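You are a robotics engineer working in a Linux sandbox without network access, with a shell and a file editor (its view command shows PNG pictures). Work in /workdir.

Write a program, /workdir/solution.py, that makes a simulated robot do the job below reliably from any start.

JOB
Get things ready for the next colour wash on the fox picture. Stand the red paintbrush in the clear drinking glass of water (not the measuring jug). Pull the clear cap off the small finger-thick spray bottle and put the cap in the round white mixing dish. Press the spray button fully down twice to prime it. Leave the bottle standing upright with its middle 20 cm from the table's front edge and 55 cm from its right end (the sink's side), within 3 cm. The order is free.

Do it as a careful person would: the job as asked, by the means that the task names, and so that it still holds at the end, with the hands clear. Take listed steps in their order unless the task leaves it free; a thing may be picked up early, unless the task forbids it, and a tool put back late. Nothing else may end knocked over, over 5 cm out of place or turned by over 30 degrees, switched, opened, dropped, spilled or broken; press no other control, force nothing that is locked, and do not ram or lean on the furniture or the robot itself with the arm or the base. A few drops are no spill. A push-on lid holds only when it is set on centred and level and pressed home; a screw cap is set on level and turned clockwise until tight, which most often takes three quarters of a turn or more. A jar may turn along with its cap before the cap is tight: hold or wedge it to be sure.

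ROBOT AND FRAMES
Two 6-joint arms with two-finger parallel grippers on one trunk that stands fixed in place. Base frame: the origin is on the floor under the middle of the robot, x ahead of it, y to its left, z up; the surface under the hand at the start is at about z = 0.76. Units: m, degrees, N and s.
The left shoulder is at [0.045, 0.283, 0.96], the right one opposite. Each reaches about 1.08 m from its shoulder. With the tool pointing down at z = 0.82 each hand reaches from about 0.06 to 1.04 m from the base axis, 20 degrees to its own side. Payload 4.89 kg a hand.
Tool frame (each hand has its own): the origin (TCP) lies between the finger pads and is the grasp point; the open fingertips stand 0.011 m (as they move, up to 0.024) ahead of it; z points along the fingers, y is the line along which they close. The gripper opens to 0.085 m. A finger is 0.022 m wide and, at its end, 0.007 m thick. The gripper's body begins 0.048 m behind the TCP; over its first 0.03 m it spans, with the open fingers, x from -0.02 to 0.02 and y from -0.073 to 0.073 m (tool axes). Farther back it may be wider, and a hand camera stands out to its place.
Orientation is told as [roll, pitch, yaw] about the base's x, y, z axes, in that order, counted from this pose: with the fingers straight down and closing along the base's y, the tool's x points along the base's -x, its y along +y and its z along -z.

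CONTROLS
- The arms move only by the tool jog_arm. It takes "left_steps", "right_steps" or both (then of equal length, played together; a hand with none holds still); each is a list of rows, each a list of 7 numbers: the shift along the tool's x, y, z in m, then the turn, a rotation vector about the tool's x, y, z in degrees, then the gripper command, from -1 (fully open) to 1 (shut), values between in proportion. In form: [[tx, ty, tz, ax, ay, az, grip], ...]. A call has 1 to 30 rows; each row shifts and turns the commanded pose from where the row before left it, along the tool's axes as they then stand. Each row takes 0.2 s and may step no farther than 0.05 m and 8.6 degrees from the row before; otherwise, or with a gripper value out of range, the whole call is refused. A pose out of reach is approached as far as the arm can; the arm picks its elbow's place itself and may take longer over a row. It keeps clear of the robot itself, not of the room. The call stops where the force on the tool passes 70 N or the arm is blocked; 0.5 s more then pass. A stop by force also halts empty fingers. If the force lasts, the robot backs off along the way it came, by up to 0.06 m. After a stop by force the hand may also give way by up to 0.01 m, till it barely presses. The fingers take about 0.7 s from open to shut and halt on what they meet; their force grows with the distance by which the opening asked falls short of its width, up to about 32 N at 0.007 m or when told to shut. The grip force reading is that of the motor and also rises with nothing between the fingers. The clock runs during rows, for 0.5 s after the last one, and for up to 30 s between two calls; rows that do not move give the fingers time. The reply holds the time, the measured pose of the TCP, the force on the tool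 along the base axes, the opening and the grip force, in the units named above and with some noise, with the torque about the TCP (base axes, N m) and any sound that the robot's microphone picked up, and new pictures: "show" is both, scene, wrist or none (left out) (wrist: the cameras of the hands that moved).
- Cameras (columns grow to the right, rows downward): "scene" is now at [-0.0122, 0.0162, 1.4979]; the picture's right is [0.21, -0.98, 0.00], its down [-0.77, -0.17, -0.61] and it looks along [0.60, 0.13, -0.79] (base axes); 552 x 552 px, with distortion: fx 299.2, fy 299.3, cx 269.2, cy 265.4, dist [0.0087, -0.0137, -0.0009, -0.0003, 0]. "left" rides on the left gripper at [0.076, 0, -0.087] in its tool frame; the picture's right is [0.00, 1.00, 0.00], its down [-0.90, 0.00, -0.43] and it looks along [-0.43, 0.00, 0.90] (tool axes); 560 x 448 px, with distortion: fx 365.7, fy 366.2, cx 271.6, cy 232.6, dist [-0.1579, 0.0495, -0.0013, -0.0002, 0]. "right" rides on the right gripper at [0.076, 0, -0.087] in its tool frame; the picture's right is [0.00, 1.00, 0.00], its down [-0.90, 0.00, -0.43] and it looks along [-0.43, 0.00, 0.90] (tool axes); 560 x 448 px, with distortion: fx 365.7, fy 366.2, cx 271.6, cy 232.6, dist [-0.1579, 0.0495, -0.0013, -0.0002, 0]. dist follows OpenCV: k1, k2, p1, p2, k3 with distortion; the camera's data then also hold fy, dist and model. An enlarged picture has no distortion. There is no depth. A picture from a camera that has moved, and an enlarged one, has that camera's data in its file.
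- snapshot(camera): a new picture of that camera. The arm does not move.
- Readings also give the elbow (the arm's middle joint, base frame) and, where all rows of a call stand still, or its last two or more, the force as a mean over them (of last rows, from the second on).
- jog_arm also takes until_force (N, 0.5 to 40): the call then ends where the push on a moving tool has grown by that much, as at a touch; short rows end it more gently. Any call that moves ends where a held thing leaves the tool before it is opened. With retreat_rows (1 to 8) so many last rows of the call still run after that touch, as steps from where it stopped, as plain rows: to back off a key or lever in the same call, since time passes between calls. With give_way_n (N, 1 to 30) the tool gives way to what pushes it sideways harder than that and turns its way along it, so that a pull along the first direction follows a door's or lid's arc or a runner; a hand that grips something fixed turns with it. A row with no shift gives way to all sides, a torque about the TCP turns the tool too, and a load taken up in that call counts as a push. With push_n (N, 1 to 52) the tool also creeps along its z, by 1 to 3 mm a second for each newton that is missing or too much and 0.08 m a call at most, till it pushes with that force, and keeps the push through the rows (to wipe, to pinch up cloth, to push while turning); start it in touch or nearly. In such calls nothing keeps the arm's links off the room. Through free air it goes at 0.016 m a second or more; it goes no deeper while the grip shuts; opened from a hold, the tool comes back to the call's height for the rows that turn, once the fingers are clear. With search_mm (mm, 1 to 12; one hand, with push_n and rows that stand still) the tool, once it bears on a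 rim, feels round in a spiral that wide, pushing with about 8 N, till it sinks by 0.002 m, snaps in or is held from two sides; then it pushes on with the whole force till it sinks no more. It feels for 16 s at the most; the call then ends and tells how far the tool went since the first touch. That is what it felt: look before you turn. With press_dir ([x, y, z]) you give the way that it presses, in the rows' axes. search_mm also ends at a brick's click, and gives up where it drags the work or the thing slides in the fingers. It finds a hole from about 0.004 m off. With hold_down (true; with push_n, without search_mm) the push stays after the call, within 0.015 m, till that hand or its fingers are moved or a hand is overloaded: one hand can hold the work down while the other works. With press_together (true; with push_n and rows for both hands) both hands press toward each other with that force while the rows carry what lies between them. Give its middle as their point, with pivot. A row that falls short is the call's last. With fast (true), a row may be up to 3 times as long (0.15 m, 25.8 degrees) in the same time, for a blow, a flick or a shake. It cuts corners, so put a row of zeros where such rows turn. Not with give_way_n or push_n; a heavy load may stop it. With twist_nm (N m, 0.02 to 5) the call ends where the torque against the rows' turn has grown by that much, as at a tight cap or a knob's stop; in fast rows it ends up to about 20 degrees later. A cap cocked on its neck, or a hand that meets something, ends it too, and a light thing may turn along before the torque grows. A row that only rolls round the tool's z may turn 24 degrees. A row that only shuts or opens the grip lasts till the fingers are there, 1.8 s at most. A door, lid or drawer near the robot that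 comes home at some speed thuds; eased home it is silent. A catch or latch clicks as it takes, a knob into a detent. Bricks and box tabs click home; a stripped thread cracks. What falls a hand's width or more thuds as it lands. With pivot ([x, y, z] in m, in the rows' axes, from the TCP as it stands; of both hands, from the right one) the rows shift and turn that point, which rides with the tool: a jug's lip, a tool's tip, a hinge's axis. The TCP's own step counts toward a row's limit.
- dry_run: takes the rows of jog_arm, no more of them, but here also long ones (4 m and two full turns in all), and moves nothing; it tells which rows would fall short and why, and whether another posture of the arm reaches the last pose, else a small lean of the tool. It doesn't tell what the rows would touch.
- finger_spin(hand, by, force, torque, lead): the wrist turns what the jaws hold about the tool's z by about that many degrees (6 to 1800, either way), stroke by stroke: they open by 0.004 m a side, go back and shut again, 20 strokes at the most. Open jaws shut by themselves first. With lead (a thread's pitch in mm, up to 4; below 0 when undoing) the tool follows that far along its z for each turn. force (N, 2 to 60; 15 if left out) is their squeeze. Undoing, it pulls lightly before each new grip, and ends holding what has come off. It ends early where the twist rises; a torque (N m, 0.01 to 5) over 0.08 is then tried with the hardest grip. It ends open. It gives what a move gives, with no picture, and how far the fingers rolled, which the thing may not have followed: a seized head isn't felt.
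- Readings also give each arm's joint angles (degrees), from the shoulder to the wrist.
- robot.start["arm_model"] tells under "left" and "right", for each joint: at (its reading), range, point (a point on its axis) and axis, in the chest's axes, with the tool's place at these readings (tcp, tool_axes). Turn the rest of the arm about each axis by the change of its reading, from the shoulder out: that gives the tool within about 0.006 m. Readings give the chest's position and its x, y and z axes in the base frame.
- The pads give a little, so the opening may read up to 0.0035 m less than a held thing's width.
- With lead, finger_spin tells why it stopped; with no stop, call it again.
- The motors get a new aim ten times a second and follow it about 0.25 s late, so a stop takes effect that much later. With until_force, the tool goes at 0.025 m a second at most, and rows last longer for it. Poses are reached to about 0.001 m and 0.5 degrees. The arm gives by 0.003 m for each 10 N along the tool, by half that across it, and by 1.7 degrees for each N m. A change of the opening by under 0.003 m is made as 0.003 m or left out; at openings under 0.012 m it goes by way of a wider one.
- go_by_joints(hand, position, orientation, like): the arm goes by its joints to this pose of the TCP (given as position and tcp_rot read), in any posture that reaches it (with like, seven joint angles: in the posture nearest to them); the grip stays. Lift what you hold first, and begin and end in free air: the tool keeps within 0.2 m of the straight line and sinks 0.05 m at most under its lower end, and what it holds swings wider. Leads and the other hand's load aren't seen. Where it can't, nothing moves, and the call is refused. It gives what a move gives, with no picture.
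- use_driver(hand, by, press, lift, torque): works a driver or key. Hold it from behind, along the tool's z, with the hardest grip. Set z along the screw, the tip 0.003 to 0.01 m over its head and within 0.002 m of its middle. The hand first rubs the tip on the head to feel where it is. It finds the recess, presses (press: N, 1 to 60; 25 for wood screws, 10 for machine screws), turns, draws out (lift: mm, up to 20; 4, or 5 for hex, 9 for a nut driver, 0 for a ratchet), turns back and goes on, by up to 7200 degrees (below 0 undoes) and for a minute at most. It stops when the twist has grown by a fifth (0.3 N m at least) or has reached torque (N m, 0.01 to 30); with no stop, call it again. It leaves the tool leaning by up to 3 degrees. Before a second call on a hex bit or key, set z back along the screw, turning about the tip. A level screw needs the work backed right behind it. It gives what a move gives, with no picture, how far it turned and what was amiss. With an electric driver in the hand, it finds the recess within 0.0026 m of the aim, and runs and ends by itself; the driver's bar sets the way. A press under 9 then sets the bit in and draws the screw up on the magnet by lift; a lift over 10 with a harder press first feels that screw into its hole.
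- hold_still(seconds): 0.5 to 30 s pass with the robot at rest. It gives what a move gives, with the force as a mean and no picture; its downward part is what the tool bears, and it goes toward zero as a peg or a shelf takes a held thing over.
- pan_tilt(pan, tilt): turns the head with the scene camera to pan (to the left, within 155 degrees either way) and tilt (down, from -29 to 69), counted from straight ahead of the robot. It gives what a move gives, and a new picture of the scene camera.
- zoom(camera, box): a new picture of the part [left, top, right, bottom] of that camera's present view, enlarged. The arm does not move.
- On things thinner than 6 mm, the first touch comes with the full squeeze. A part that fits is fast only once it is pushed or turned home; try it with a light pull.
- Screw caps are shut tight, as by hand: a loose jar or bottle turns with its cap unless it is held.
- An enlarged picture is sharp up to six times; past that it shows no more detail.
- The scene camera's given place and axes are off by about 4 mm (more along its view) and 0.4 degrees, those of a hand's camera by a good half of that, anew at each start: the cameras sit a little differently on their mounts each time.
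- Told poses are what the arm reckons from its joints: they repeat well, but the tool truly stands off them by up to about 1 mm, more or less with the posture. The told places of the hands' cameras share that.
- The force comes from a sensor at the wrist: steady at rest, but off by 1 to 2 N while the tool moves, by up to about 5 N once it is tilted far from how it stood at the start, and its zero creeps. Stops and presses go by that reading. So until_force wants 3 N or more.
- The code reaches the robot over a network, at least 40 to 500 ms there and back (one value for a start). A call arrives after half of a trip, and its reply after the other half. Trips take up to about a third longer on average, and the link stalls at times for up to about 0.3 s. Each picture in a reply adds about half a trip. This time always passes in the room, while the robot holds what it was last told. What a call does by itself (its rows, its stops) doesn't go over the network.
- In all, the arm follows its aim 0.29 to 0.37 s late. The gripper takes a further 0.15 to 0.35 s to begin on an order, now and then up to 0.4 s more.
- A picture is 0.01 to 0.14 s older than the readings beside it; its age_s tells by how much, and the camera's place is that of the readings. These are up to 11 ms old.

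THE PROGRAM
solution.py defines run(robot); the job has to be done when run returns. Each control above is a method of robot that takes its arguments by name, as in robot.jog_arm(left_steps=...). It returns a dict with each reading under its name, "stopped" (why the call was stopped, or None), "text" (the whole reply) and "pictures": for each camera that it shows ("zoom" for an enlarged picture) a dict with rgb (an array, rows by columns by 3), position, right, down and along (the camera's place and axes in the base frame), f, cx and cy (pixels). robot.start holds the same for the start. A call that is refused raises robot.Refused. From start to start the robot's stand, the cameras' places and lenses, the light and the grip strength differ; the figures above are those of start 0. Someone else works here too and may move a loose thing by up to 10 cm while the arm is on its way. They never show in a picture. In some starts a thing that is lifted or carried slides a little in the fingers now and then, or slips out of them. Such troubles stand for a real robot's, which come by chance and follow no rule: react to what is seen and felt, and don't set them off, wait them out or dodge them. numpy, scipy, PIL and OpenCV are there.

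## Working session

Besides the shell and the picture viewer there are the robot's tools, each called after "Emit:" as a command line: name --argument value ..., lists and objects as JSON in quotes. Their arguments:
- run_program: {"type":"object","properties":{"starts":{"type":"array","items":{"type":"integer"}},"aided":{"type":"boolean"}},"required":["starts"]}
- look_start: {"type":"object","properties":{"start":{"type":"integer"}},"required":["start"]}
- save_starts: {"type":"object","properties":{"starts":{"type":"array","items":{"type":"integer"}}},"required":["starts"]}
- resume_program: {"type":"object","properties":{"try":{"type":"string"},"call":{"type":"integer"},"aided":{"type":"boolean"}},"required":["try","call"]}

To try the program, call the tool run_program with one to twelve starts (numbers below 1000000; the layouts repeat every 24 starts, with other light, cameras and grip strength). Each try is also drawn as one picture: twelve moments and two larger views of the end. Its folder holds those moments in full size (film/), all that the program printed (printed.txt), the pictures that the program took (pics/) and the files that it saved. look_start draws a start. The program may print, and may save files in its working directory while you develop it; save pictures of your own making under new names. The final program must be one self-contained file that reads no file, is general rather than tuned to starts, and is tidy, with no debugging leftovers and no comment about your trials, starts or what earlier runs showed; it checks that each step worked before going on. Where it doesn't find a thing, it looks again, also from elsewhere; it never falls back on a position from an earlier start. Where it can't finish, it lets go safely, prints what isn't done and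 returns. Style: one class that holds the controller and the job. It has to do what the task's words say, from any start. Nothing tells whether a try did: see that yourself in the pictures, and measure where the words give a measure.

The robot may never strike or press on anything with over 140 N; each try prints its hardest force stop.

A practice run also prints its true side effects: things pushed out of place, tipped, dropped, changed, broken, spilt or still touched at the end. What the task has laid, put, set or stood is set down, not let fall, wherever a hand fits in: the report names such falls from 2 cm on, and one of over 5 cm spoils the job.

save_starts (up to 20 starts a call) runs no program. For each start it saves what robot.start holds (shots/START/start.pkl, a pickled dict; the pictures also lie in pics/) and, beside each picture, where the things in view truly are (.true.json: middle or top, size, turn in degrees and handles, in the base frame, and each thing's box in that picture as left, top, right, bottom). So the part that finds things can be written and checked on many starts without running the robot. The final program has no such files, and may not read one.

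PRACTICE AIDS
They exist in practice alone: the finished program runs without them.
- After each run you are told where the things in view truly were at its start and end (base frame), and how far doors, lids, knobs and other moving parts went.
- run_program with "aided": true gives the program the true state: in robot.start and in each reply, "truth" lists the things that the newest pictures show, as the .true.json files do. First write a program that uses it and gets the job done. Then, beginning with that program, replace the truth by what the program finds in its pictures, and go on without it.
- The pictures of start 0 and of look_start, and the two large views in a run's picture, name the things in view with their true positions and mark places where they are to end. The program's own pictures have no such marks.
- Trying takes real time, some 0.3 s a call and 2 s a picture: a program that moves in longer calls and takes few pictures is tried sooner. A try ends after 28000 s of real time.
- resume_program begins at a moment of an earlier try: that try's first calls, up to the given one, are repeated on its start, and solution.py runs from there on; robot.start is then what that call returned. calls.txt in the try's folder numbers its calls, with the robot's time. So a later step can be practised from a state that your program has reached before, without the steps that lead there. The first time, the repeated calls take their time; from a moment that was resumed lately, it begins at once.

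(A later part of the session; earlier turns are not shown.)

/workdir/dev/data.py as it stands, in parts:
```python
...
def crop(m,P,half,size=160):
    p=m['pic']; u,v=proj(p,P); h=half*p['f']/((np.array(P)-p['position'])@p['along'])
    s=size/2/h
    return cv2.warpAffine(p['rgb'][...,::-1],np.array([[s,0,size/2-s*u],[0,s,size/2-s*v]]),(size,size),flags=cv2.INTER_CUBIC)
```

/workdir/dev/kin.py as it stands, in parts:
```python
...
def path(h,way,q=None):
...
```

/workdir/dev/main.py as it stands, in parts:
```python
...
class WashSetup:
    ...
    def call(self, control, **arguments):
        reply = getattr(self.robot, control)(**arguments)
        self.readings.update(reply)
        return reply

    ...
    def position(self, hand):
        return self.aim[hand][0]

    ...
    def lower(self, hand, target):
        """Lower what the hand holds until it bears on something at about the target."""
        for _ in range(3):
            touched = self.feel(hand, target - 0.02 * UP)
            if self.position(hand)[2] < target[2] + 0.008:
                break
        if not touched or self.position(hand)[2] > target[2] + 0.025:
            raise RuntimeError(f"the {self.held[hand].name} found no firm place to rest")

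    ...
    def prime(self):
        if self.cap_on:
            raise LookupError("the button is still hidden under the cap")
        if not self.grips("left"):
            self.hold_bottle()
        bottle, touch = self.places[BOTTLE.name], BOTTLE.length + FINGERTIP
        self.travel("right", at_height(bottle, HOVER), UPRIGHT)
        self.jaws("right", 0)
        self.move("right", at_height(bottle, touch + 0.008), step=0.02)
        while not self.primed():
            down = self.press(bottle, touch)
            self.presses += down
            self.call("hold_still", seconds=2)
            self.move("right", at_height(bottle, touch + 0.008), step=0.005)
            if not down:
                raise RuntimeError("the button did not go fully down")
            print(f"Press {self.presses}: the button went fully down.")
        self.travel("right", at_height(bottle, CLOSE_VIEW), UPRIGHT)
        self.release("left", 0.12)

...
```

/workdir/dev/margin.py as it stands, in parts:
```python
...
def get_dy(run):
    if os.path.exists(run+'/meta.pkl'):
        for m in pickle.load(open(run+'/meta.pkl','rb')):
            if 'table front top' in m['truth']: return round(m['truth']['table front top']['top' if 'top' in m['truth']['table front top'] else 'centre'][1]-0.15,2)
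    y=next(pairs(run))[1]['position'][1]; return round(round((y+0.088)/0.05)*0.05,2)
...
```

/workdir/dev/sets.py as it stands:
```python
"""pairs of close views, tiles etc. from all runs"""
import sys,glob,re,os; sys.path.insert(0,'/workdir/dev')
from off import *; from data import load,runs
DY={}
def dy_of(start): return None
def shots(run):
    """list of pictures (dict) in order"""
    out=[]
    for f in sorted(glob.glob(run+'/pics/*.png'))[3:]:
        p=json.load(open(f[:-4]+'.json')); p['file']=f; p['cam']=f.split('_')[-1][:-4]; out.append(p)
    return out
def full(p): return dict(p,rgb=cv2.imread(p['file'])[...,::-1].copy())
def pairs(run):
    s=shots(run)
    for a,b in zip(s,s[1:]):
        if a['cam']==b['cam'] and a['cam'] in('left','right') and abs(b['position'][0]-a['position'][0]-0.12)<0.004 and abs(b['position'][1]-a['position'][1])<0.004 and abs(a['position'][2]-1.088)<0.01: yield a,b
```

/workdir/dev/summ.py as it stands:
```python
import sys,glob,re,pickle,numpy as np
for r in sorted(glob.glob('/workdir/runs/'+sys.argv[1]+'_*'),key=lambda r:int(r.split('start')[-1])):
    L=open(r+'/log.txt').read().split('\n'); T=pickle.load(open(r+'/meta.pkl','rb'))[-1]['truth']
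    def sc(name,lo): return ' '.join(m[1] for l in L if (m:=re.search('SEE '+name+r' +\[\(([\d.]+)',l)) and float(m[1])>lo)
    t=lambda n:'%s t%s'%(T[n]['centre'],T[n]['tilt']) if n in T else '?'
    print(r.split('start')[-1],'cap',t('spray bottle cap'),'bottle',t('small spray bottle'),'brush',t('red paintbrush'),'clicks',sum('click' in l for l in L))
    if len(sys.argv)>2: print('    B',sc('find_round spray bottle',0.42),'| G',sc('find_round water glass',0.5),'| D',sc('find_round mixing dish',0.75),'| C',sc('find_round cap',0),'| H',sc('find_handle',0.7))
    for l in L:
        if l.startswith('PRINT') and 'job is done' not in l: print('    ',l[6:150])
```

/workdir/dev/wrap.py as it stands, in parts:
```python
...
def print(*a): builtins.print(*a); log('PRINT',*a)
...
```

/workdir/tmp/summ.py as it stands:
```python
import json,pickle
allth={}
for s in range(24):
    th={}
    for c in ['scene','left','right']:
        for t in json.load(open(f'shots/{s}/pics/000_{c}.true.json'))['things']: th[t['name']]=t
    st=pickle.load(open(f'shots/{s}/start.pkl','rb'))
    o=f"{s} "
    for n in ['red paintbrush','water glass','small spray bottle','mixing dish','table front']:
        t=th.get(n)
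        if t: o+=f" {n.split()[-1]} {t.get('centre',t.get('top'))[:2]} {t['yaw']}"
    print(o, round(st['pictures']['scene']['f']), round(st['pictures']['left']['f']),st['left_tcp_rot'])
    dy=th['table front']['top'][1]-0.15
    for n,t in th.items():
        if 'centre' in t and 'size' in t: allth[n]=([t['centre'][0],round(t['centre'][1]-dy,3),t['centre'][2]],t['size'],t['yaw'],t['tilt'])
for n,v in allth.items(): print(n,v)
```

```bash
cd /workdir && python3 dev/summ.py 028; for s in 114 115 122; do echo == $s; grep -E "CLICK|SNAP" runs/028_start$s/log.txt | cut -c1-220; grep -B4 -A1 "slipped" runs/028_start$s/log.txt | cut -c1-200; done; echo; sed -n '/grasp<move_bottle/,/release<move_bottle/p' runs/028_start122/log.txt | cut -c1-260; cat runs/028_*/log.txt | grep STOP | sed 's/[0-9.]\+/N/g' | sort | uniq -c
```

```text
114 cap [0.751, -0.372, 0.777] t0 bottle [0.423, -0.049, 0.798] t0 brush [0.797, -0.013, 0.856] t23 clicks 2
     Trouble: the cap slipped out of the fingers.
     Press 1: the button went fully down.
     Press 2: the button went fully down.
115 cap [0.748, -0.42, 0.777] t0 bottle [0.421, -0.1, 0.798] t0 brush [0.796, -0.063, 0.857] t22 clicks 2
     Trouble: the cap slipped out of the fingers.
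     Press 1: the button went fully down.
     Press 2: the button went fully down.
122 cap [0.749, -0.372, 0.777] t0 bottle [0.419, -0.051, 0.798] t0 brush [0.798, -0.013, 0.857] t21 clicks 2
     Press 1: the button went fully down.
     Press 2: the button went fully down.
== 114
      SNAP [{'name': 'spray button', 'centre': [0.772, -0.082, 0.841], 'moves': 'slides', 'axis': [0.0, 0.0, -1.0], 'now': -0.0, 'shut_open': [0.0, 0.005]}]
      CLICK; button in reply: {'name': 'spray button', 'centre': [0.424, -0.048, 0.836], 'moves': 'slides', 'axis': [-0.01, -0.01, -1.0], 'now': 0.005, 'shut_open': [0.0, 0.005]} | listed 16
      SNAP [{'name': 'spray button', 'centre': [0.424, -0.048, 0.836], 'moves': 'slides', 'axis': [-0.01, -0.01, -1.0], 'now': 0.005, 'shut_open': [0.0, 0.005]}]
      CLICK; button in reply: {'name': 'spray button', 'centre': [0.424, -0.049, 0.836], 'moves': 'slides', 'axis': [-0.01, 0.0, -1.0], 'now': 0.005, 'shut_open': [0.0, 0.005]} | listed 16
      SNAP [{'name': 'spray button', 'centre': [0.424, -0.049, 0.836], 'moves': 'slides', 'axis': [-0.01, 0.0, -1.0], 'now': 0.005, 'shut_open': [0.0, 0.005]}]
80 t112 r 4 [0.4736, -0.1024, 0.8888] [0.0, 0.0, 90.1] F [0.0, 0.4, 0.5] w 0.0192   move<pull_cap<move_cap
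81 t113 r 4 [0.4739, -0.1018, 0.8206] [-0.1, 0.0, 90.1] F [0.0, 0.5, 0.2] w 0.0192   move<move_cap
      STOP stopped in row 11 (right hand): the held thing left the tool; the commanded pose is now the measured one
82 t116 r 19 [0.617, -0.2311, 0.8202] [0.2, -0.2, 90.1] F [0.0, 0.9, 0.6] w 0.0169  stopped in row 11 (right hand): the held thing lef move<move_cap
PRINT Trouble: the cap slipped out of the fingers.
83 t117 r 1 [0.6173, -0.2314, 0.8201] [0.2, -0.2, 90.1] F [-0.5, 0.4, 0.5] w 0.0387   jaws<release<clear_hands
== 115
      SNAP [{'name': 'spray button', 'centre': [0.772, -0.132, 0.841], 'moves': 'slides', 'axis': [0.0, 0.0, -1.0], 'now': -0.0, 'shut_open': [0.0, 0.005]}]
      CLICK; button in reply: {'name': 'spray button', 'centre': [0.421, -0.099, 0.836], 'moves': 'slides', 'axis': [-0.01, 0.0, -1.0], 'now': 0.005, 'shut_open': [0.0, 0.005]} | listed 16
      SNAP [{'name': 'spray button', 'centre': [0.421, -0.099, 0.836], 'moves': 'slides', 'axis': [-0.01, 0.0, -1.0], 'now': 0.005, 'shut_open': [0.0, 0.005]}]
      CLICK; button in reply: {'name': 'spray button', 'centre': [0.421, -0.099, 0.836], 'moves': 'slides', 'axis': [-0.01, 0.0, -1.0], 'now': 0.005, 'shut_open': [0.0, 0.005]} | listed 16
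      SNAP [{'name': 'spray button', 'centre': [0.421, -0.099, 0.836], 'moves': 'slides', 'axis': [-0.01, 0.0, -1.0], 'now': 0.005, 'shut_open': [0.0, 0.005]}]
80 t116 r 4 [0.4727, -0.149, 0.8884] [0.1, 0.1, 89.9] F [-0.4, -0.3, 0.0] w 0.0191   move<pull_cap<move_cap
81 t118 r 4 [0.4721, -0.1488, 0.82] [0.2, 0.1, 90.0] F [0.5, -0.3, -0.1] w 0.0191   move<move_cap
      STOP stopped in row 9 (right hand): the held thing left the tool; the commanded pose is now the measured one
82 t120 r 19 [0.5882, -0.251, 0.82] [0.1, -0.2, 90.0] F [0.0, 0.1, 0.5] w 0.0168  stopped in row 9 (right hand): the held thing left move<move_cap
PRINT Trouble: the cap slipped out of the fingers.
83 t122 r 1 [0.5884, -0.2513, 0.82] [0.0, -0.2, 90.0] F [0.3, 0.0, 0.5] w 0.0389   jaws<release<clear_hands
== 122
      SNAP [{'name': 'spray button', 'centre': [0.772, -0.082, 0.841], 'moves': 'slides', 'axis': [0.0, 0.0, -1.0], 'now': -0.0, 'shut_open': [0.0, 0.005]}]
      CLICK; button in reply: None | listed 16
      SNAP [{'name': 'spray button', 'centre': [0.419, -0.051, 0.836], 'moves': 'slides', 'axis': [0.0, 0.0, -1.0], 'now': 0.005, 'shut_open': [0.0, 0.005]}]
      CLICK; button in reply: {'name': 'spray button', 'centre': [0.42, -0.051, 0.836], 'moves': 'slides', 'axis': [0.0, 0.0, -1.0], 'now': 0.005, 'shut_open': [0.0, 0.005]} | listed 16
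      SNAP [{'name': 'spray button', 'centre': [0.42, -0.051, 0.836], 'moves': 'slides', 'axis': [0.0, 0.0, -1.0], 'now': 0.005, 'shut_open': [0.0, 0.005]}]

24 t36 r 1 [0.7724, -0.081, 0.8209] [-0.2, -0.1, 90.1] F [-0.1, 0.1, 0.3] w 0.0197   jaws<grasp<move_bottle
25 t38 r 3 [0.7722, -0.0803, 0.8458] [-0.1, -0.1, 90.1] F [-0.2, 0.4, -0.5] w 0.0197   move<carry<move_bottle
26 t42 r 18 [0.4194, -0.0501, 0.8453] [0.2, -0.1, 90.1] F [0.6, 0.4, -0.2] w 0.0197   move<carry<move_bottle
      STOP stopped in row 8 (right hand): the force on the tool changed by as much as was asked; the commanded pose now lies on the row's line, as far along as the tool got
27 t44 r 10 [0.4194, -0.0502, 0.821] [0.2, -0.1, 90.1] F [0.0, 0.5, 1.2] w 0.0197  stopped in row 8 (right hand): the force on the to feel<lower<carry<move_bottle
28 t46 r 1 [0.4193, -0.0502, 0.821] [0.2, -0.1, 90.1] F [0.0, 0.3, -0.1] w 0.0415   jaws<release<move_bottle
      6       STOP stopped in row N (left hand): the force on the tool changed by as much as was asked; the commanded pose now lies on the row's line, as far along as the tool got
     14       STOP stopped in row N (right hand): the force on the tool changed by as much as was asked; the commanded pose now lies on the row's line, as far along as the tool got
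      2       STOP stopped in row N (right hand): the held thing left the tool; the commanded pose is now the measured one
```

```bash
cd /workdir && cat > solution.py <<'EOF'
def show(tag, r):
    t = [(x["centre"], x.get("tilt")) for x in (r.get("truth") or []) if x["name"] == "small spray bottle"]
    print(tag, r.get("t"), r.get("right_position"), r.get("right_force"), r.get("right_width"), r.get("heard"), r.get("stopped"), t)
def run(robot):
    show("start", robot.start)
    show("snap", robot.snapshot(camera="right"))
    for _ in range(3):
        show("down", robot.jog_arm(right_steps=[[0, 0, 0.0045, 0, 0, 0, 0.6]] * 10, until_force=3))
    show("snap", robot.snapshot(camera="right"))
EOF
```

```text
(no output)
```

Emit:
resume_program --try "runs/027_start122" --call 26 --aided true

```text
start 122: the program ran to its end; ended at 45 s after 5 calls; force stops 0; side effects: atomiser is still touched; atomiser/cap is still touched; picture: runs/029_start122/film.png
truly, at the start (base frame, m): red paintbrush middle [0.563, 0.084, 0.764], turned -57.0 degrees; water glass middle [0.79, 0.011, 0.817], turned -90.0 degrees; small spray bottle middle [0.772, -0.082, 0.798], turned -90.0 degrees; spray button middle [0.772, -0.082, 0.841], slid to -0.0 (shut 0.0, open 0.005); table front top [0.345, 0.1, 0.76], turned -90.0 degrees; clear ruler middle [0.612, 0.305, 0.761], turned -60.0 degrees; dark red felt pen middle [0.673, 0.254, 0.764], turned -146.0 degrees; dark red pen cap middle [0.635, 0.312, 0.764], turned -146.0 degrees; red paint pan middle [0.715, -0.268, 0.766], turned -10.0 degrees; mixing dish middle [0.75, -0.37, 0.769], turned -90.0 degrees; painted fox card middle [0.68, 0.12, 0.76], turned -92.0 degrees; yellow paint pan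 middle [0.715, -0.23, 0.766], turned -50.0 degrees; green paint pan middle [0.755, -0.268, 0.766], turned 110.0 degrees; scarlet felt pen middle [0.673, 0.323, 0.764], turned -157.0 degrees; paint tin middle [0.735, -0.23, 0.766], turned -90.0 degrees; blank card middle [0.585, -0.2, 0.76], turned -93.0 degrees
truly, at the end (base frame, m): red paintbrush middle [0.563, 0.084, 0.764], turned -57.0 degrees; water glass middle [0.79, 0.011, 0.817], turned -90.0 degrees; small spray bottle middle [0.42, -0.052, 0.798], turned -90.0 degrees; spray button middle [0.42, -0.05, 0.841], slid to -0.0 (shut 0.0, open 0.005); table front top [0.345, 0.1, 0.76], turned -90.0 degrees; spray bottle cap middle [0.42, -0.05, 0.837], turned -90.0 degrees; blank card middle [0.585, -0.2, 0.76], turned -93.0 degrees; painted fox card middle [0.68, 0.12, 0.76], turned -92.0 degrees; orange paint pan middle [0.715, -0.192, 0.766], turned -90.0 degrees; yellow paint pan middle [0.715, -0.23, 0.766], turned -50.0 degrees; paint tin middle [0.735, -0.23, 0.766], turned -90.0 degrees; brown paint pan middle [0.755, -0.192, 0.766], turned 30.0 degrees; red paint pan middle [0.715, -0.268, 0.766], turned -10.0 degrees; pencil middle [0.49, 0.43, 0.764], turned -87.0 degrees; blue paint pan middle [0.755, -0.23, 0.766], turned 70.0 degrees; fineliner middle [0.787, 0.078, 0.765], turned 150.0 degrees
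truly, parts that move: spray button slides from 0 (shut) to 5 (open) mm: -0 at the start, -0 to -0 on the way, -0 at the end; fan rotor turns from 0 (shut) to 360 (open) degrees: 0 at the start, 0 to 0 on the way, 0 at the end
start 41.0 [0.4195, -0.0499, 0.8459] [0.1, 0.1, -0.1] 0.0191 None None [([0.42, -0.052, 0.799], 2)]
snap None None None None None None [([0.42, -0.052, 0.799], 2)]
down 42.3 [0.4197, -0.05, 0.8458] [0.5, 0.2, 0.3] 0.0191 None stopped in row 2 (right hand): the force on the tool changed by as much as was asked; the commanded pose now lies on the row's line, as far along as the tool got [([0.42, -0.052, 0.798], 2)]
down 43.4 [0.4199, -0.0499, 0.8457] [0.7, 0.2, 1.0] 0.0191 None stopped in row 2 (right hand): the force on the tool changed by as much as was asked; the commanded pose now lies on the row's line, as far along as the tool got [([0.42, -0.052, 0.798], 2)]
down 44.5 [0.4198, -0.0499, 0.8457] [0.4, 0.1, 1.2] 0.0191 None stopped in row 2 (right hand): the force on the tool changed by as much as was asked; the commanded pose now lies on the row's line, as far along as the tool got [([0.42, -0.052, 0.798], 2)]
snap None None None None None None [([0.42, -0.052, 0.798], 2)]
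```

```bash
cd /workdir && python3 - <<'EOF'
s=open('dev/main.py').read()
def rep(a,b):
    global s
    assert s.count(a)==1,a
    s=s.replace(a,b)
rep('''            self.call("hold_still", seconds=2)
''','')
rep('''        """Lower what the hand holds until it bears on something at about the target."""
''','''        """Lower what the hand holds until it bears on something: at the target, or a little
        above it if the thing has slid down in the fingers."""
''')
rep('self.position(hand)[2] > target[2] + 0.025:','self.position(hand)[2] > target[2] + 0.04:')
open('dev/main.py','w').write(s)
EOF
cp dev/main.py solution.py; awk 'length>100{print FNR": "length}' solution.py; python3 -B -c "import solution"; grep -n "truth\|open(\|import " solution.py
```

```text
8:from types import SimpleNamespace
10:import cv2
11:import numpy as np
12:from scipy.spatial.transform import Rotation
```

Emit:
run_program --starts '[200,201,202,203,204,205,206,207,208,209,210,211]' --aided false

```text
start 200: the program ran to its end; ended at 271 s after 149 calls; force stops 0; side effects: none; picture: runs/030_start200/film.png
truly, at the start (base frame, m): red paintbrush middle [0.563, 0.083, 0.764], turned -57.0 degrees; water glass middle [0.79, 0.011, 0.817], turned -90.0 degrees; small spray bottle middle [0.772, -0.082, 0.798], turned -90.0 degrees; spray button middle [0.772, -0.082, 0.841], slid to -0.0 (shut 0.0, open 0.005); table front top [0.345, 0.1, 0.76], turned -90.0 degrees; blank card middle [0.585, -0.2, 0.76], turned -93.0 degrees
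truly, at the end (base frame, m): red paintbrush middle [0.8, -0.012, 0.856], turned 14.0 degrees; water glass middle [0.79, 0.011, 0.817], turned -90.0 degrees; small spray bottle middle [0.425, -0.049, 0.798], turned -90.0 degrees; spray button middle [0.425, -0.049, 0.841], slid to -0.0 (shut 0.0, open 0.005); table front top [0.345, 0.1, 0.76], turned -90.0 degrees; pencil middle [0.49, 0.43, 0.764], turned -87.0 degrees; paper ball middle [0.53, -0.53, 0.775], turned -70.0 degrees; pencil sketch card middle [0.59, 0.478, 0.76], turned -86.0 degrees; fan rotor middle [0.748, 0.605, 0.875], turned to 0.0 degrees (shut 0.0, open 360.0); sponge middle [0.7, -0.785, 0.926]; scarlet pen cap middle [0.646, 0.387, 0.764], turned -157.0 degrees; clear ruler middle [0.612, 0.305, 0.761], turned -60.0 degrees; dark red pen cap middle [0.635, 0.312, 0.764], turned -146.0 degrees; salmon pen cap middle [0.677, 0.343, 0.764], turned -145.0 degrees; scarlet felt pen middle [0.674, 0.322, 0.764], turned -157.0 degrees
truly, parts that move: spray button slides from 0 (shut) to 5 (open) mm: -0 at the start, -0 to 5 on the way, -0 at the end; fan rotor turns from 0 (shut) to 360 (open) degrees: 0 at the start, 0 to 0 on the way, 0 at the end
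Press 1: the button went fully down.
Press 2: the button went fully down.
The job is done.

start 201: the program ran to its end; ended at 234 s after 149 calls; force stops 0; side effects: none; picture: runs/030_start201/film.png
truly, at the start (base frame, m): red paintbrush middle [0.563, 0.033, 0.764], turned -57.0 degrees; water glass middle [0.79, -0.039, 0.817], turned -90.0 degrees; small spray bottle middle [0.772, -0.132, 0.798], turned -90.0 degrees; spray button middle [0.772, -0.132, 0.841], slid to -0.0 (shut 0.0, open 0.005); table front top [0.345, 0.05, 0.76], turned -90.0 degrees; clear ruler middle [0.612, 0.255, 0.761], turned -60.0 degrees; dark red pen cap middle [0.635, 0.262, 0.764], turned -146.0 degrees; dark red felt pen middle [0.674, 0.204, 0.764], turned -146.0 degrees; blank card middle [0.585, -0.25, 0.76], turned -93.0 degrees; scarlet felt pen middle [0.673, 0.272, 0.764], turned -157.0 degrees; painted fox card middle [0.68, 0.07, 0.76], turned -92.0 degrees; orange felt pen middle [0.732, 0.174, 0.764], turned 28.0 degrees; salmon pen cap middle [0.677, 0.293, 0.764], turned -145.0 degrees; salmon felt pen middle [0.716, 0.235, 0.764], turned -145.0 degrees; spray bottle cap middle [0.772, -0.132, 0.837], turned -90.0 degrees; scarlet pen cap middle [0.646, 0.337, 0.764], turned -157.0 degrees
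truly, at the end (base frame, m): red paintbrush middle [0.799, -0.062, 0.856], turned 14.0 degrees; water glass middle [0.79, -0.039, 0.817], turned -90.0 degrees; small spray bottle middle [0.415, -0.1, 0.798], turned -90.0 degrees; spray button middle [0.415, -0.1, 0.841], slid to -0.0 (shut 0.0, open 0.005); table front top [0.345, 0.05, 0.76], turned -90.0 degrees; paper ball middle [0.53, -0.58, 0.775], turned -70.0 degrees; fan rotor middle [0.748, 0.555, 0.875], turned to 0.0 degrees (shut 0.0, open 360.0); pencil middle [0.49, 0.38, 0.764], turned -87.0 degrees; pencil sketch card middle [0.59, 0.428, 0.76], turned -86.0 degrees; scarlet pen cap middle [0.646, 0.337, 0.764], turned -157.0 degrees; sponge middle [0.7, -0.835, 0.926]; dark red pen cap middle [0.635, 0.262, 0.764], turned -146.0 degrees; clear ruler middle [0.612, 0.255, 0.761], turned -60.0 degrees
truly, parts that move: spray button slides from 0 (shut) to 5 (open) mm: -0 at the start, -0 to 5 on the way, -0 at the end; fan rotor turns from 0 (shut) to 360 (open) degrees: 0 at the start, 0 to 0 on the way, 0 at the end; fan switch slides from 0 (shut) to 12 (open) mm: 0 at the start, 0 to 0 on the way, 0 at the end
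Press 1: the button went fully down.
Press 2: the button went fully down.
The job is done.

start 202: the program ran to its end; ended at 238 s after 149 calls; force stops 0; side effects: none; picture: runs/030_start202/film.png
truly, at the start (base frame, m): red paintbrush middle [0.563, 0.083, 0.764], turned -57.0 degrees; water glass middle [0.79, 0.011, 0.817], turned -90.0 degrees; small spray bottle middle [0.772, -0.082, 0.798], turned -90.0 degrees; spray button middle [0.772, -0.082, 0.841], slid to -0.0 (shut 0.0, open 0.005); table front top [0.345, 0.1, 0.76], turned -90.0 degrees; clear ruler middle [0.612, 0.305, 0.761], turned -60.0 degrees; dark red pen cap middle [0.635, 0.312, 0.764], turned -146.0 degrees; dark red felt pen middle [0.674, 0.254, 0.764], turned -146.0 degrees; scarlet felt pen middle [0.674, 0.322, 0.764], turned -157.0 degrees; salmon pen cap middle [0.677, 0.343, 0.764], turned -145.0 degrees; scarlet pen cap middle [0.646, 0.387, 0.764], turned -157.0 degrees; blank card middle [0.585, -0.2, 0.76], turned -93.0 degrees; salmon felt pen middle [0.716, 0.285, 0.764], turned -145.0 degrees; orange felt pen middle [0.732, 0.224, 0.764], turned 28.0 degrees; pencil middle [0.49, 0.43, 0.764], turned -87.0 degrees; painted fox card middle [0.68, 0.12, 0.76], turned -92.0 degrees
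truly, at the end (base frame, m): red paintbrush middle [0.797, -0.013, 0.856], turned 15.0 degrees; water glass middle [0.79, 0.011, 0.817], turned -90.0 degrees; small spray bottle middle [0.423, -0.051, 0.798], turned -90.0 degrees; spray button middle [0.423, -0.051, 0.841], slid to -0.0 (shut 0.0, open 0.005); table front top [0.345, 0.1, 0.76], turned -90.0 degrees; paper ball middle [0.53, -0.53, 0.775], turned -70.0 degrees; pencil middle [0.49, 0.43, 0.764], turned -87.0 degrees; fan rotor middle [0.748, 0.605, 0.875], turned to 0.0 degrees (shut 0.0, open 360.0); pencil sketch card middle [0.59, 0.478, 0.76], turned -86.0 degrees; sponge middle [0.7, -0.785, 0.926]; scarlet pen cap middle [0.646, 0.387, 0.764], turned -157.0 degrees; clear ruler middle [0.612, 0.305, 0.761], turned -60.0 degrees; dark red pen cap middle [0.635, 0.312, 0.764], turned -146.0 degrees; salmon pen cap middle [0.677, 0.343, 0.764], turned -145.0 degrees; scarlet felt pen middle [0.674, 0.322, 0.764], turned -157.0 degrees
truly, parts that move: spray button slides from 0 (shut) to 5 (open) mm: -0 at the start, -0 to 5 on the way, -0 at the end; fan rotor turns from 0 (shut) to 360 (open) degrees: 0 at the start, 0 to 0 on the way, 0 at the end
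Press 1: the button went fully down.
Press 2: the button went fully down.
The job is done.

start 203: the program ran to its end; ended at 243 s after 149 calls; force stops 0; side effects: none; picture: runs/030_start203/film.png
truly, at the start (base frame, m): red paintbrush middle [0.563, 0.034, 0.764], turned -57.0 degrees; water glass middle [0.79, -0.039, 0.817], turned -90.0 degrees; small spray bottle middle [0.772, -0.132, 0.798], turned -90.0 degrees; spray button middle [0.772, -0.132, 0.841], slid to -0.0 (shut 0.0, open 0.005); table front top [0.345, 0.05, 0.76], turned -90.0 degrees; clear ruler middle [0.612, 0.255, 0.761], turned -60.0 degrees; dark red felt pen middle [0.673, 0.204, 0.764], turned -146.0 degrees; dark red pen cap middle [0.635, 0.262, 0.764], turned -146.0 degrees; scarlet felt pen middle [0.673, 0.273, 0.764], turned -157.0 degrees; painted fox card middle [0.68, 0.07, 0.76], turned -92.0 degrees; orange felt pen middle [0.732, 0.174, 0.764], turned 28.0 degrees; salmon felt pen middle [0.716, 0.235, 0.764], turned -145.0 degrees; salmon pen cap middle [0.677, 0.293, 0.764], turned -145.0 degrees; scarlet pen cap middle [0.646, 0.337, 0.764], turned -157.0 degrees; orange pen cap middle [0.765, 0.112, 0.764], turned 28.0 degrees; pencil middle [0.49, 0.38, 0.764], turned -87.0 degrees
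truly, at the end (base frame, m): red paintbrush middle [0.798, -0.061, 0.855], turned 13.0 degrees; water glass middle [0.79, -0.039, 0.817], turned -90.0 degrees; small spray bottle middle [0.426, -0.101, 0.798], turned -90.0 degrees; spray button middle [0.426, -0.101, 0.841], slid to -0.0 (shut 0.0, open 0.005); table front top [0.345, 0.05, 0.76], turned -90.0 degrees; fan rotor middle [0.748, 0.555, 0.875], turned to 0.0 degrees (shut 0.0, open 360.0); paper ball middle [0.53, -0.58, 0.775], turned -70.0 degrees; pencil middle [0.49, 0.38, 0.764], turned -87.0 degrees; pencil sketch card middle [0.59, 0.428, 0.76], turned -86.0 degrees; scarlet pen cap middle [0.646, 0.337, 0.764], turned -157.0 degrees; sponge middle [0.7, -0.835, 0.926]; dark red pen cap middle [0.635, 0.262, 0.764], turned -146.0 degrees
truly, parts that move: spray button slides from 0 (shut) to 5 (open) mm: -0 at the start, -0 to 5 on the way, -0 at the end; fan rotor turns from 0 (shut) to 360 (open) degrees: 0 at the start, 0 to 0 on the way, 0 at the end; fan switch slides from 0 (shut) to 12 (open) mm: 0 at the start, 0 to 0 on the way, 0 at the end
Press 1: the button went fully down.
Press 2: the button went fully down.
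The job is done.

start 204: the program ran to its end; ended at 243 s after 149 calls; force stops 0; side effects: none; picture: runs/030_start204/film.png
truly, at the start (base frame, m): red paintbrush middle [0.563, 0.083, 0.764], turned -57.0 degrees; water glass middle [0.79, 0.011, 0.817], turned -90.0 degrees; small spray bottle middle [0.772, -0.082, 0.798], turned -90.0 degrees; table front top [0.345, 0.1, 0.76], turned -90.0 degrees; dark red pen cap middle [0.635, 0.312, 0.764], turned -146.0 degrees; clear ruler middle [0.612, 0.305, 0.761], turned -60.0 degrees; scarlet felt pen middle [0.674, 0.322, 0.764], turned -157.0 degrees; salmon pen cap middle [0.677, 0.343, 0.764], turned -145.0 degrees; dark red felt pen middle [0.674, 0.254, 0.764], turned -146.0 degrees; scarlet pen cap middle [0.646, 0.387, 0.764], turned -157.0 degrees; salmon felt pen middle [0.716, 0.285, 0.764], turned -145.0 degrees; orange felt pen middle [0.732, 0.224, 0.764], turned 28.0 degrees; plum felt pen middle [0.806, 0.333, 0.766], turned 128.0 degrees; violet felt pen middle [0.813, 0.324, 0.766], turned 128.0 degrees; navy felt pen middle [0.82, 0.316, 0.766], turned 128.0 degrees; pencil sketch card middle [0.59, 0.478, 0.76], turned -86.0 degrees
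truly, at the end (base frame, m): red paintbrush middle [0.8, -0.012, 0.856], turned 14.0 degrees; water glass middle [0.79, 0.011, 0.817], turned -90.0 degrees; small spray bottle middle [0.425, -0.051, 0.798], turned -90.0 degrees; spray button middle [0.425, -0.051, 0.841], slid to -0.0 (shut 0.0, open 0.005); table front top [0.345, 0.1, 0.76], turned -90.0 degrees; paper ball middle [0.53, -0.53, 0.775], turned -70.0 degrees; pencil middle [0.49, 0.43, 0.764], turned -87.0 degrees; pencil sketch card middle [0.59, 0.478, 0.76], turned -86.0 degrees; fan rotor middle [0.748, 0.605, 0.875], turned to 0.0 degrees (shut 0.0, open 360.0); sponge middle [0.7, -0.785, 0.926]; scarlet pen cap middle [0.646, 0.387, 0.764], turned -157.0 degrees; clear ruler middle [0.612, 0.305, 0.761], turned -60.0 degrees; dark red pen cap middle [0.635, 0.312, 0.764], turned -146.0 degrees; salmon pen cap middle [0.677, 0.343, 0.764], turned -145.0 degrees; scarlet felt pen middle [0.674, 0.322, 0.764], turned -157.0 degrees
truly, parts that move: fan rotor turns from 0 (shut) to 360 (open) degrees: 0 at the start, 0 to 0 on the way, 0 at the end; spray button slides from 0 (shut) to 5 (open) mm: -0 at the start, -0 to -0 on the way, -0 at the end
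Press 1: the button went fully down.
Press 2: the button went fully down.
The job is done.

start 205: the program ran to its end; ended at 430 s after 273 calls; force stops 0; side effects: none; picture: runs/030_start205/film.png
truly, at the start (base frame, m): red paintbrush middle [0.563, 0.034, 0.764], turned -57.0 degrees; water glass middle [0.79, -0.039, 0.817], turned -90.0 degrees; small spray bottle middle [0.772, -0.132, 0.798], turned -90.0 degrees; spray button middle [0.772, -0.132, 0.841], slid to -0.0 (shut 0.0, open 0.005); table front top [0.345, 0.05, 0.76], turned -90.0 degrees; clear ruler middle [0.612, 0.255, 0.761], turned -60.0 degrees; dark red pen cap middle [0.635, 0.262, 0.764], turned -146.0 degrees; dark red felt pen middle [0.673, 0.204, 0.764], turned -146.0 degrees; painted fox card middle [0.68, 0.07, 0.76], turned -92.0 degrees; scarlet felt pen middle [0.673, 0.273, 0.764], turned -157.0 degrees; blank card middle [0.585, -0.25, 0.76], turned -93.0 degrees; orange felt pen middle [0.732, 0.174, 0.764], turned 28.0 degrees; salmon pen cap middle [0.677, 0.293, 0.764], turned -145.0 degrees; salmon felt pen middle [0.716, 0.235, 0.764], turned -145.0 degrees; scarlet pen cap middle [0.646, 0.337, 0.764], turned -157.0 degrees
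truly, at the end (base frame, m): red paintbrush middle [0.798, -0.062, 0.856], turned 11.0 degrees; water glass middle [0.79, -0.039, 0.817], turned -90.0 degrees; small spray bottle middle [0.42, -0.105, 0.798], turned -91.0 degrees; spray button middle [0.42, -0.105, 0.841], slid to -0.0 (shut 0.0, open 0.005); table front top [0.345, 0.05, 0.76], turned -90.0 degrees; fan rotor middle [0.748, 0.555, 0.875], turned to 0.0 degrees (shut 0.0, open 360.0); paper ball middle [0.53, -0.58, 0.775], turned -70.0 degrees; pencil middle [0.49, 0.38, 0.764], turned -87.0 degrees; pencil sketch card middle [0.59, 0.428, 0.76], turned -86.0 degrees; scarlet pen cap middle [0.646, 0.337, 0.764], turned -157.0 degrees; sponge middle [0.7, -0.835, 0.926]; dark red pen cap middle [0.635, 0.262, 0.764], turned -146.0 degrees; clear ruler middle [0.612, 0.255, 0.761], turned -60.0 degrees
truly, parts that move: spray button slides from 0 (shut) to 5 (open) mm: -0 at the start, -0 to 5 on the way, -0 at the end; fan rotor turns from 0 (shut) to 360 (open) degrees: 0 at the start, 0 to 0 on the way, 0 at the end; fan switch slides from 0 (shut) to 12 (open) mm: 0 at the start, 0 to 0 on the way, 0 at the end
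Trouble: the cap slipped out of the fingers.
Trouble: the cap slipped out of the fingers.
Press 1: the button went fully down.
Press 2: the button went fully down.
The job is done.

start 206: the program ran to its end; ended at 234 s after 151 calls; force stops 0; side effects: none; picture: runs/030_start206/film.png
truly, at the start (base frame, m): red paintbrush middle [0.563, 0.083, 0.764], turned -57.0 degrees; water glass middle [0.79, 0.011, 0.817], turned -90.0 degrees; small spray bottle middle [0.772, -0.082, 0.798], turned -90.0 degrees; spray button middle [0.772, -0.082, 0.841], slid to -0.0 (shut 0.0, open 0.005); table front top [0.345, 0.1, 0.76], turned -90.0 degrees; blank card middle [0.585, -0.2, 0.76], turned -93.0 degrees; spray bottle cap middle [0.772, -0.082, 0.837], turned -90.0 degrees; yellow paint pan middle [0.715, -0.23, 0.766], turned -50.0 degrees; red paint pan middle [0.715, -0.268, 0.766], turned -10.0 degrees; orange paint pan middle [0.715, -0.192, 0.766], turned -90.0 degrees; paint tin middle [0.735, -0.23, 0.766], turned -90.0 degrees; blue paint pan middle [0.755, -0.23, 0.766], turned 70.0 degrees; green paint pan middle [0.755, -0.268, 0.766], turned 110.0 degrees; brown paint pan middle [0.755, -0.192, 0.766], turned 30.0 degrees; mixing dish middle [0.75, -0.37, 0.769], turned -90.0 degrees; clear ruler middle [0.612, 0.305, 0.761], turned -60.0 degrees
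truly, at the end (base frame, m): red paintbrush middle [0.796, -0.013, 0.857], turned 18.0 degrees; water glass middle [0.79, 0.011, 0.817], turned -90.0 degrees; small spray bottle middle [0.419, -0.05, 0.798], turned -90.0 degrees; spray button middle [0.419, -0.05, 0.841], slid to -0.0 (shut 0.0, open 0.005); table front top [0.345, 0.1, 0.76], turned -90.0 degrees; paper ball middle [0.53, -0.53, 0.775], turned -70.0 degrees; pencil middle [0.49, 0.43, 0.764], turned -87.0 degrees; pencil sketch card middle [0.59, 0.478, 0.76], turned -86.0 degrees; fan rotor middle [0.748, 0.605, 0.875], turned to 0.0 degrees (shut 0.0, open 360.0); sponge middle [0.7, -0.785, 0.926]; scarlet pen cap middle [0.646, 0.387, 0.764], turned -157.0 degrees; clear ruler middle [0.612, 0.305, 0.761], turned -60.0 degrees; dark red pen cap middle [0.635, 0.312, 0.764], turned -146.0 degrees; salmon pen cap middle [0.677, 0.343, 0.764], turned -145.0 degrees; scarlet felt pen middle [0.674, 0.322, 0.764], turned -157.0 degrees
truly, parts that move: spray button slides from 0 (shut) to 5 (open) mm: -0 at the start, -0 to 5 on the way, -0 at the end; fan rotor turns from 0 (shut) to 360 (open) degrees: 0 at the start, 0 to 0 on the way, 0 at the end
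Press 1: the button went fully down.
Press 2: the button went fully down.
The job is done.

start 207: the program ran to its end; ended at 389 s after 225 calls; force stops 0; side effects: none; picture: runs/030_start207/film.png
truly, at the start (base frame, m): red paintbrush middle [0.563, 0.034, 0.764], turned -57.0 degrees; water glass middle [0.79, -0.039, 0.817], turned -90.0 degrees; small spray bottle middle [0.772, -0.132, 0.798], turned -90.0 degrees; spray button middle [0.772, -0.132, 0.841], slid to -0.0 (shut 0.0, open 0.005); table front top [0.345, 0.05, 0.76], turned -90.0 degrees; blank card middle [0.585, -0.25, 0.76], turned -93.0 degrees
truly, at the end (base frame, m): red paintbrush middle [0.798, -0.062, 0.856], turned 30.0 degrees; water glass middle [0.79, -0.039, 0.817], turned -90.0 degrees; small spray bottle middle [0.43, -0.102, 0.798], turned -90.0 degrees; spray button middle [0.43, -0.102, 0.841], slid to -0.0 (shut 0.0, open 0.005); table front top [0.345, 0.05, 0.76], turned -90.0 degrees; fan rotor middle [0.748, 0.555, 0.875], turned to 0.0 degrees (shut 0.0, open 360.0); paper ball middle [0.53, -0.58, 0.775], turned -70.0 degrees; pencil middle [0.49, 0.38, 0.764], turned -87.0 degrees; pencil sketch card middle [0.59, 0.428, 0.76], turned -86.0 degrees; scarlet pen cap middle [0.646, 0.337, 0.764], turned -157.0 degrees; sponge middle [0.7, -0.835, 0.926]; dark red pen cap middle [0.635, 0.262, 0.764], turned -146.0 degrees; clear ruler middle [0.612, 0.255, 0.761], turned -60.0 degrees
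truly, parts that move: spray button slides from 0 (shut) to 5 (open) mm: -0 at the start, -0 to 5 on the way, -0 at the end; fan rotor turns from 0 (shut) to 360 (open) degrees: 0 at the start, 0 to 0 on the way, 0 at the end; fan switch slides from 0 (shut) to 12 (open) mm: 0 at the start, 0 to 0 on the way, 0 at the end
Trouble: the cap slipped out of the fingers.
Press 1: the button went fully down.
Press 2: the button went fully down.
The job is done.

start 208: the program ran to its end; ended at 241 s after 149 calls; force stops 0; side effects: none; picture: runs/030_start208/film.png
truly, at the start (base frame, m): red paintbrush middle [0.563, 0.083, 0.764], turned -57.0 degrees; water glass middle [0.79, 0.011, 0.817], turned -90.0 degrees; small spray bottle middle [0.772, -0.082, 0.798], turned -90.0 degrees; spray button middle [0.772, -0.082, 0.841], slid to -0.0 (shut 0.0, open 0.005); table front top [0.345, 0.1, 0.76], turned -90.0 degrees; blank card middle [0.585, -0.2, 0.76], turned -93.0 degrees; red paint pan middle [0.715, -0.268, 0.766], turned -10.0 degrees; yellow paint pan middle [0.715, -0.23, 0.766], turned -50.0 degrees; orange paint pan middle [0.715, -0.192, 0.766], turned -90.0 degrees; paint tin middle [0.735, -0.23, 0.766], turned -90.0 degrees; green paint pan middle [0.755, -0.268, 0.766], turned 110.0 degrees; spray bottle cap middle [0.772, -0.082, 0.837], turned -90.0 degrees; blue paint pan middle [0.755, -0.23, 0.766], turned 70.0 degrees; brown paint pan middle [0.755, -0.192, 0.766], turned 30.0 degrees; mixing dish middle [0.75, -0.37, 0.769], turned -90.0 degrees; painted fox card middle [0.68, 0.12, 0.76], turned -92.0 degrees
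truly, at the end (base frame, m): red paintbrush middle [0.798, -0.007, 0.852], turned 15.0 degrees; water glass middle [0.79, 0.011, 0.817], turned -90.0 degrees; small spray bottle middle [0.42, -0.05, 0.798], turned -90.0 degrees; spray button middle [0.42, -0.05, 0.841], slid to -0.0 (shut 0.0, open 0.005); table front top [0.345, 0.1, 0.76], turned -90.0 degrees; paper ball middle [0.53, -0.53, 0.775], turned -70.0 degrees; pencil middle [0.49, 0.43, 0.764], turned -87.0 degrees; pencil sketch card middle [0.59, 0.478, 0.76], turned -86.0 degrees; fan rotor middle [0.748, 0.605, 0.875], turned to 0.0 degrees (shut 0.0, open 360.0); sponge middle [0.7, -0.785, 0.926]; scarlet pen cap middle [0.646, 0.387, 0.764], turned -157.0 degrees; clear ruler middle [0.612, 0.305, 0.761], turned -60.0 degrees; dark red pen cap middle [0.635, 0.312, 0.764], turned -146.0 degrees; salmon pen cap middle [0.677, 0.343, 0.764], turned -145.0 degrees; scarlet felt pen middle [0.674, 0.322, 0.764], turned -157.0 degrees
truly, parts that move: spray button slides from 0 (shut) to 5 (open) mm: -0 at the start, -0 to 5 on the way, -0 at the end; fan rotor turns from 0 (shut) to 360 (open) degrees: 0 at the start, 0 to 0 on the way, 0 at the end
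Press 1: the button went fully down.
Press 2: the button went fully down.
The job is done.

start 209: the program ran to its end; ended at 252 s after 150 calls; force stops 0; side effects: none; picture: runs/030_start209/film.png
truly, at the start (base frame, m): red paintbrush middle [0.563, 0.033, 0.764], turned -57.0 degrees; water glass middle [0.79, -0.039, 0.817], turned -90.0 degrees; small spray bottle middle [0.772, -0.132, 0.798], turned -90.0 degrees; spray button middle [0.772, -0.132, 0.841], slid to -0.0 (shut 0.0, open 0.005); table front top [0.345, 0.05, 0.76], turned -90.0 degrees; blank card middle [0.585, -0.25, 0.76], turned -93.0 degrees; red paint pan middle [0.715, -0.318, 0.766], turned -10.0 degrees; yellow paint pan middle [0.715, -0.28, 0.766], turned -50.0 degrees; orange paint pan middle [0.715, -0.242, 0.766], turned -90.0 degrees; paint tin middle [0.735, -0.28, 0.766], turned -90.0 degrees; green paint pan middle [0.755, -0.318, 0.766], turned 110.0 degrees; mixing dish middle [0.75, -0.42, 0.769], turned -90.0 degrees; blue paint pan middle [0.755, -0.28, 0.766], turned 70.0 degrees; spray bottle cap middle [0.772, -0.132, 0.837], turned -90.0 degrees; brown paint pan middle [0.755, -0.242, 0.766], turned 30.0 degrees; paper ball middle [0.53, -0.58, 0.775], turned -70.0 degrees
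truly, at the end (base frame, m): red paintbrush middle [0.793, -0.064, 0.856], turned 19.0 degrees; water glass middle [0.79, -0.039, 0.817], turned -90.0 degrees; small spray bottle middle [0.417, -0.102, 0.798], turned -90.0 degrees; spray button middle [0.417, -0.102, 0.841], slid to -0.0 (shut 0.0, open 0.005); table front top [0.345, 0.05, 0.76], turned -90.0 degrees; fan rotor middle [0.748, 0.555, 0.875], turned to 0.0 degrees (shut 0.0, open 360.0); paper ball middle [0.53, -0.58, 0.775], turned -70.0 degrees; pencil middle [0.49, 0.38, 0.764], turned -87.0 degrees; pencil sketch card middle [0.59, 0.428, 0.76], turned -86.0 degrees; scarlet pen cap middle [0.646, 0.337, 0.764], turned -157.0 degrees; sponge middle [0.7, -0.835, 0.926]; dark red pen cap middle [0.635, 0.262, 0.764], turned -146.0 degrees
truly, parts that move: spray button slides from 0 (shut) to 5 (open) mm: -0 at the start, -0 to -0 on the way, -0 at the end; fan rotor turns from 0 (shut) to 360 (open) degrees: 0 at the start, 0 to 0 on the way, 0 at the end; fan switch slides from 0 (shut) to 12 (open) mm: 0 at the start, 0 to 0 on the way, 0 at the end
Press 1: the button went fully down.
Press 2: the button went fully down.
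The job is done.

start 210: the program ran to its end; ended at 274 s after 149 calls; force stops 0; side effects: none; picture: runs/030_start210/film.png
truly, at the start (base frame, m): red paintbrush middle [0.563, 0.083, 0.764], turned -57.0 degrees; water glass middle [0.79, 0.011, 0.817], turned -90.0 degrees; small spray bottle middle [0.772, -0.082, 0.798], turned -90.0 degrees; spray button middle [0.772, -0.082, 0.841], slid to -0.0 (shut 0.0, open 0.005); table front top [0.345, 0.1, 0.76], turned -90.0 degrees; blank card middle [0.585, -0.2, 0.76], turned -93.0 degrees
truly, at the end (base frame, m): red paintbrush middle [0.797, -0.012, 0.856], turned 15.0 degrees; water glass middle [0.79, 0.011, 0.817], turned -90.0 degrees; small spray bottle middle [0.422, -0.05, 0.798], turned -90.0 degrees; spray button middle [0.422, -0.05, 0.841], slid to -0.0 (shut 0.0, open 0.005); table front top [0.345, 0.1, 0.76], turned -90.0 degrees; paper ball middle [0.53, -0.53, 0.775], turned -70.0 degrees; pencil middle [0.49, 0.43, 0.764], turned -87.0 degrees; pencil sketch card middle [0.59, 0.478, 0.76], turned -86.0 degrees; fan rotor middle [0.748, 0.605, 0.875], turned to 0.0 degrees (shut 0.0, open 360.0); sponge middle [0.7, -0.785, 0.926]; scarlet pen cap middle [0.646, 0.387, 0.764], turned -157.0 degrees; clear ruler middle [0.612, 0.305, 0.761], turned -60.0 degrees; dark red pen cap middle [0.635, 0.312, 0.764], turned -146.0 degrees; salmon pen cap middle [0.677, 0.343, 0.764], turned -145.0 degrees; scarlet felt pen middle [0.674, 0.322, 0.764], turned -157.0 degrees
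truly, parts that move: spray button slides from 0 (shut) to 5 (open) mm: -0 at the start, -0 to 5 on the way, -0 at the end; fan rotor turns from 0 (shut) to 360 (open) degrees: 0 at the start, 0 to 0 on the way, 0 at the end
Press 1: the button went fully down.
Press 2: the button went fully down.
The job is done.

start 211: the program ran to its end; ended at 270 s after 149 calls; force stops 0; side effects: none; picture: runs/030_start211/film.png
truly, at the start (base frame, m): red paintbrush middle [0.563, 0.034, 0.764], turned -57.0 degrees; water glass middle [0.79, -0.039, 0.817], turned -90.0 degrees; small spray bottle middle [0.772, -0.132, 0.798], turned -90.0 degrees; spray button middle [0.772, -0.132, 0.841], slid to -0.0 (shut 0.0, open 0.005); table front top [0.345, 0.05, 0.76], turned -90.0 degrees; blank card middle [0.585, -0.25, 0.76], turned -93.0 degrees; clear ruler middle [0.612, 0.255, 0.761], turned -60.0 degrees; dark red pen cap middle [0.635, 0.262, 0.764], turned -146.0 degrees
truly, at the end (base frame, m): red paintbrush middle [0.795, -0.063, 0.856], turned 15.0 degrees; water glass middle [0.79, -0.039, 0.817], turned -90.0 degrees; small spray bottle middle [0.42, -0.099, 0.798], turned -90.0 degrees; spray button middle [0.42, -0.099, 0.841], slid to -0.0 (shut 0.0, open 0.005); table front top [0.345, 0.05, 0.76], turned -90.0 degrees; fan rotor middle [0.748, 0.555, 0.875], turned to 0.0 degrees (shut 0.0, open 360.0); paper ball middle [0.53, -0.58, 0.775], turned -70.0 degrees; pencil middle [0.49, 0.38, 0.764], turned -87.0 degrees; pencil sketch card middle [0.59, 0.428, 0.76], turned -86.0 degrees; scarlet pen cap middle [0.646, 0.337, 0.764], turned -157.0 degrees; sponge middle [0.7, -0.835, 0.926]; dark red pen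 cap middle [0.635, 0.262, 0.764], turned -146.0 degrees; clear ruler middle [0.612, 0.255, 0.761], turned -60.0 degrees
truly, parts that move: spray button slides from 0 (shut) to 5 (open) mm: -0 at the start, -0 to 5 on the way, -0 at the end; fan rotor turns from 0 (shut) to 360 (open) degrees: 0 at the start, 0 to 0 on the way, 0 at the end; fan switch slides from 0 (shut) to 12 (open) mm: 0 at the start, 0 to 0 on the way, 0 at the end
Press 1: the button went fully down.
Press 2: the button went fully down.
The job is done.
```

```bash
cd /workdir && python3 tmp/chk.py 030 && python3 - <<'EOF'
import sys; sys.path.insert(0,'dev')
from margin import *; from data import crop
rows=[]
for run in sorted(glob.glob('runs/030*')):
    dy=get_dy(run); P=[p for p in pairs(run) if p[0]['cam']=='left'][-1]
    rows.append(crop(dict(pic=full(P[0])),np.array([.79,.061+dy,.85]),0.09,200))
cv2.imwrite('tmp/b.png',np.vstack([cv2.imread('tmp/a.png')]+[np.hstack(rows[i:i+6]) for i in (0,6)]))
EOF
for s in 204 209; do echo $s; sed -n 94,104p runs/030_start$s/calls.txt | tr '\n' ';'; echo; done
```

```text
200 dish 0.80 off:[0.34, 0.23, 0.43, 0.41] glass [0.62, 0.28] cap [0.41, 0.21]
201 dish 0.64 off:[0.28, 0.18, 0.43, 0.26] glass [0.59, 0.27] cap [0.49, 0.2]
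202 dish 0.87 off:[0.29, 0.15, 0.26, 0.35] glass [0.72, 0.26] cap [0.46, 0.23]
203 dish 0.87 off:[0.34, 0.17, 0.26, 0.34] glass [0.83, 0.28] cap [0.39, 0.21]
204 dish 0.75 off:[0.35, 0.18, 0.36, 0.29] glass [0.7, 0.22] cap [0.53, 0.29]
205 dish 0.84 off:[0.28, 0.13, 0.31, 0.29] glass [0.78, 0.24] cap [0.46, 0.24]
206 dish 0.80 off:[0.4, 0.14, 0.28, 0.34] glass [0.76, 0.26] cap [0.29, 0.21]
207 dish 0.85 off:[0.32, 0.21, 0.34, 0.35] glass [0.84, 0.26] cap [0.4, 0.22]
208 dish 0.57 off:[0.32, 0.14, 0.37, 0.35] glass [0.74, 0.26] cap [0.49, 0.23]
209 dish 0.89 off:[0.34, 0.16, 0.25, 0.29] glass [0.62, 0.27] cap [0.47, 0.26]
210 dish 0.90 off:[0.3, 0.19, 0.24, 0.3] glass [0.78, 0.25] cap [0.42, 0.21]
211 dish 0.62 off:[0.26, 0.2, 0.41, 0.22] glass [0.65, 0.25] cap [0.38, 0.25]
204
94 132.3 s jog_arm;95 132.4 s snapshot;96 136.8 s jog_arm;97 138.9 s jog_arm;98 140.1 s jog_arm;99 144.0 s jog_arm;100 146.1 s jog_arm;101 150.0 s jog_arm;102 152.1 s jog_arm;103 153.8 s jog_arm;104 154.7 s jog_arm;
209
94 138.8 s jog_arm;95 138.9 s snapshot;96 143.0 s jog_arm;97 145.0 s jog_arm;98 146.2 s jog_arm;99 150.2 s jog_arm;100 152.4 s jog_arm;101 156.4 s jog_arm;102 158.7 s jog_arm;103 160.2 s jog_arm;104 161.2 s jog_arm;
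```

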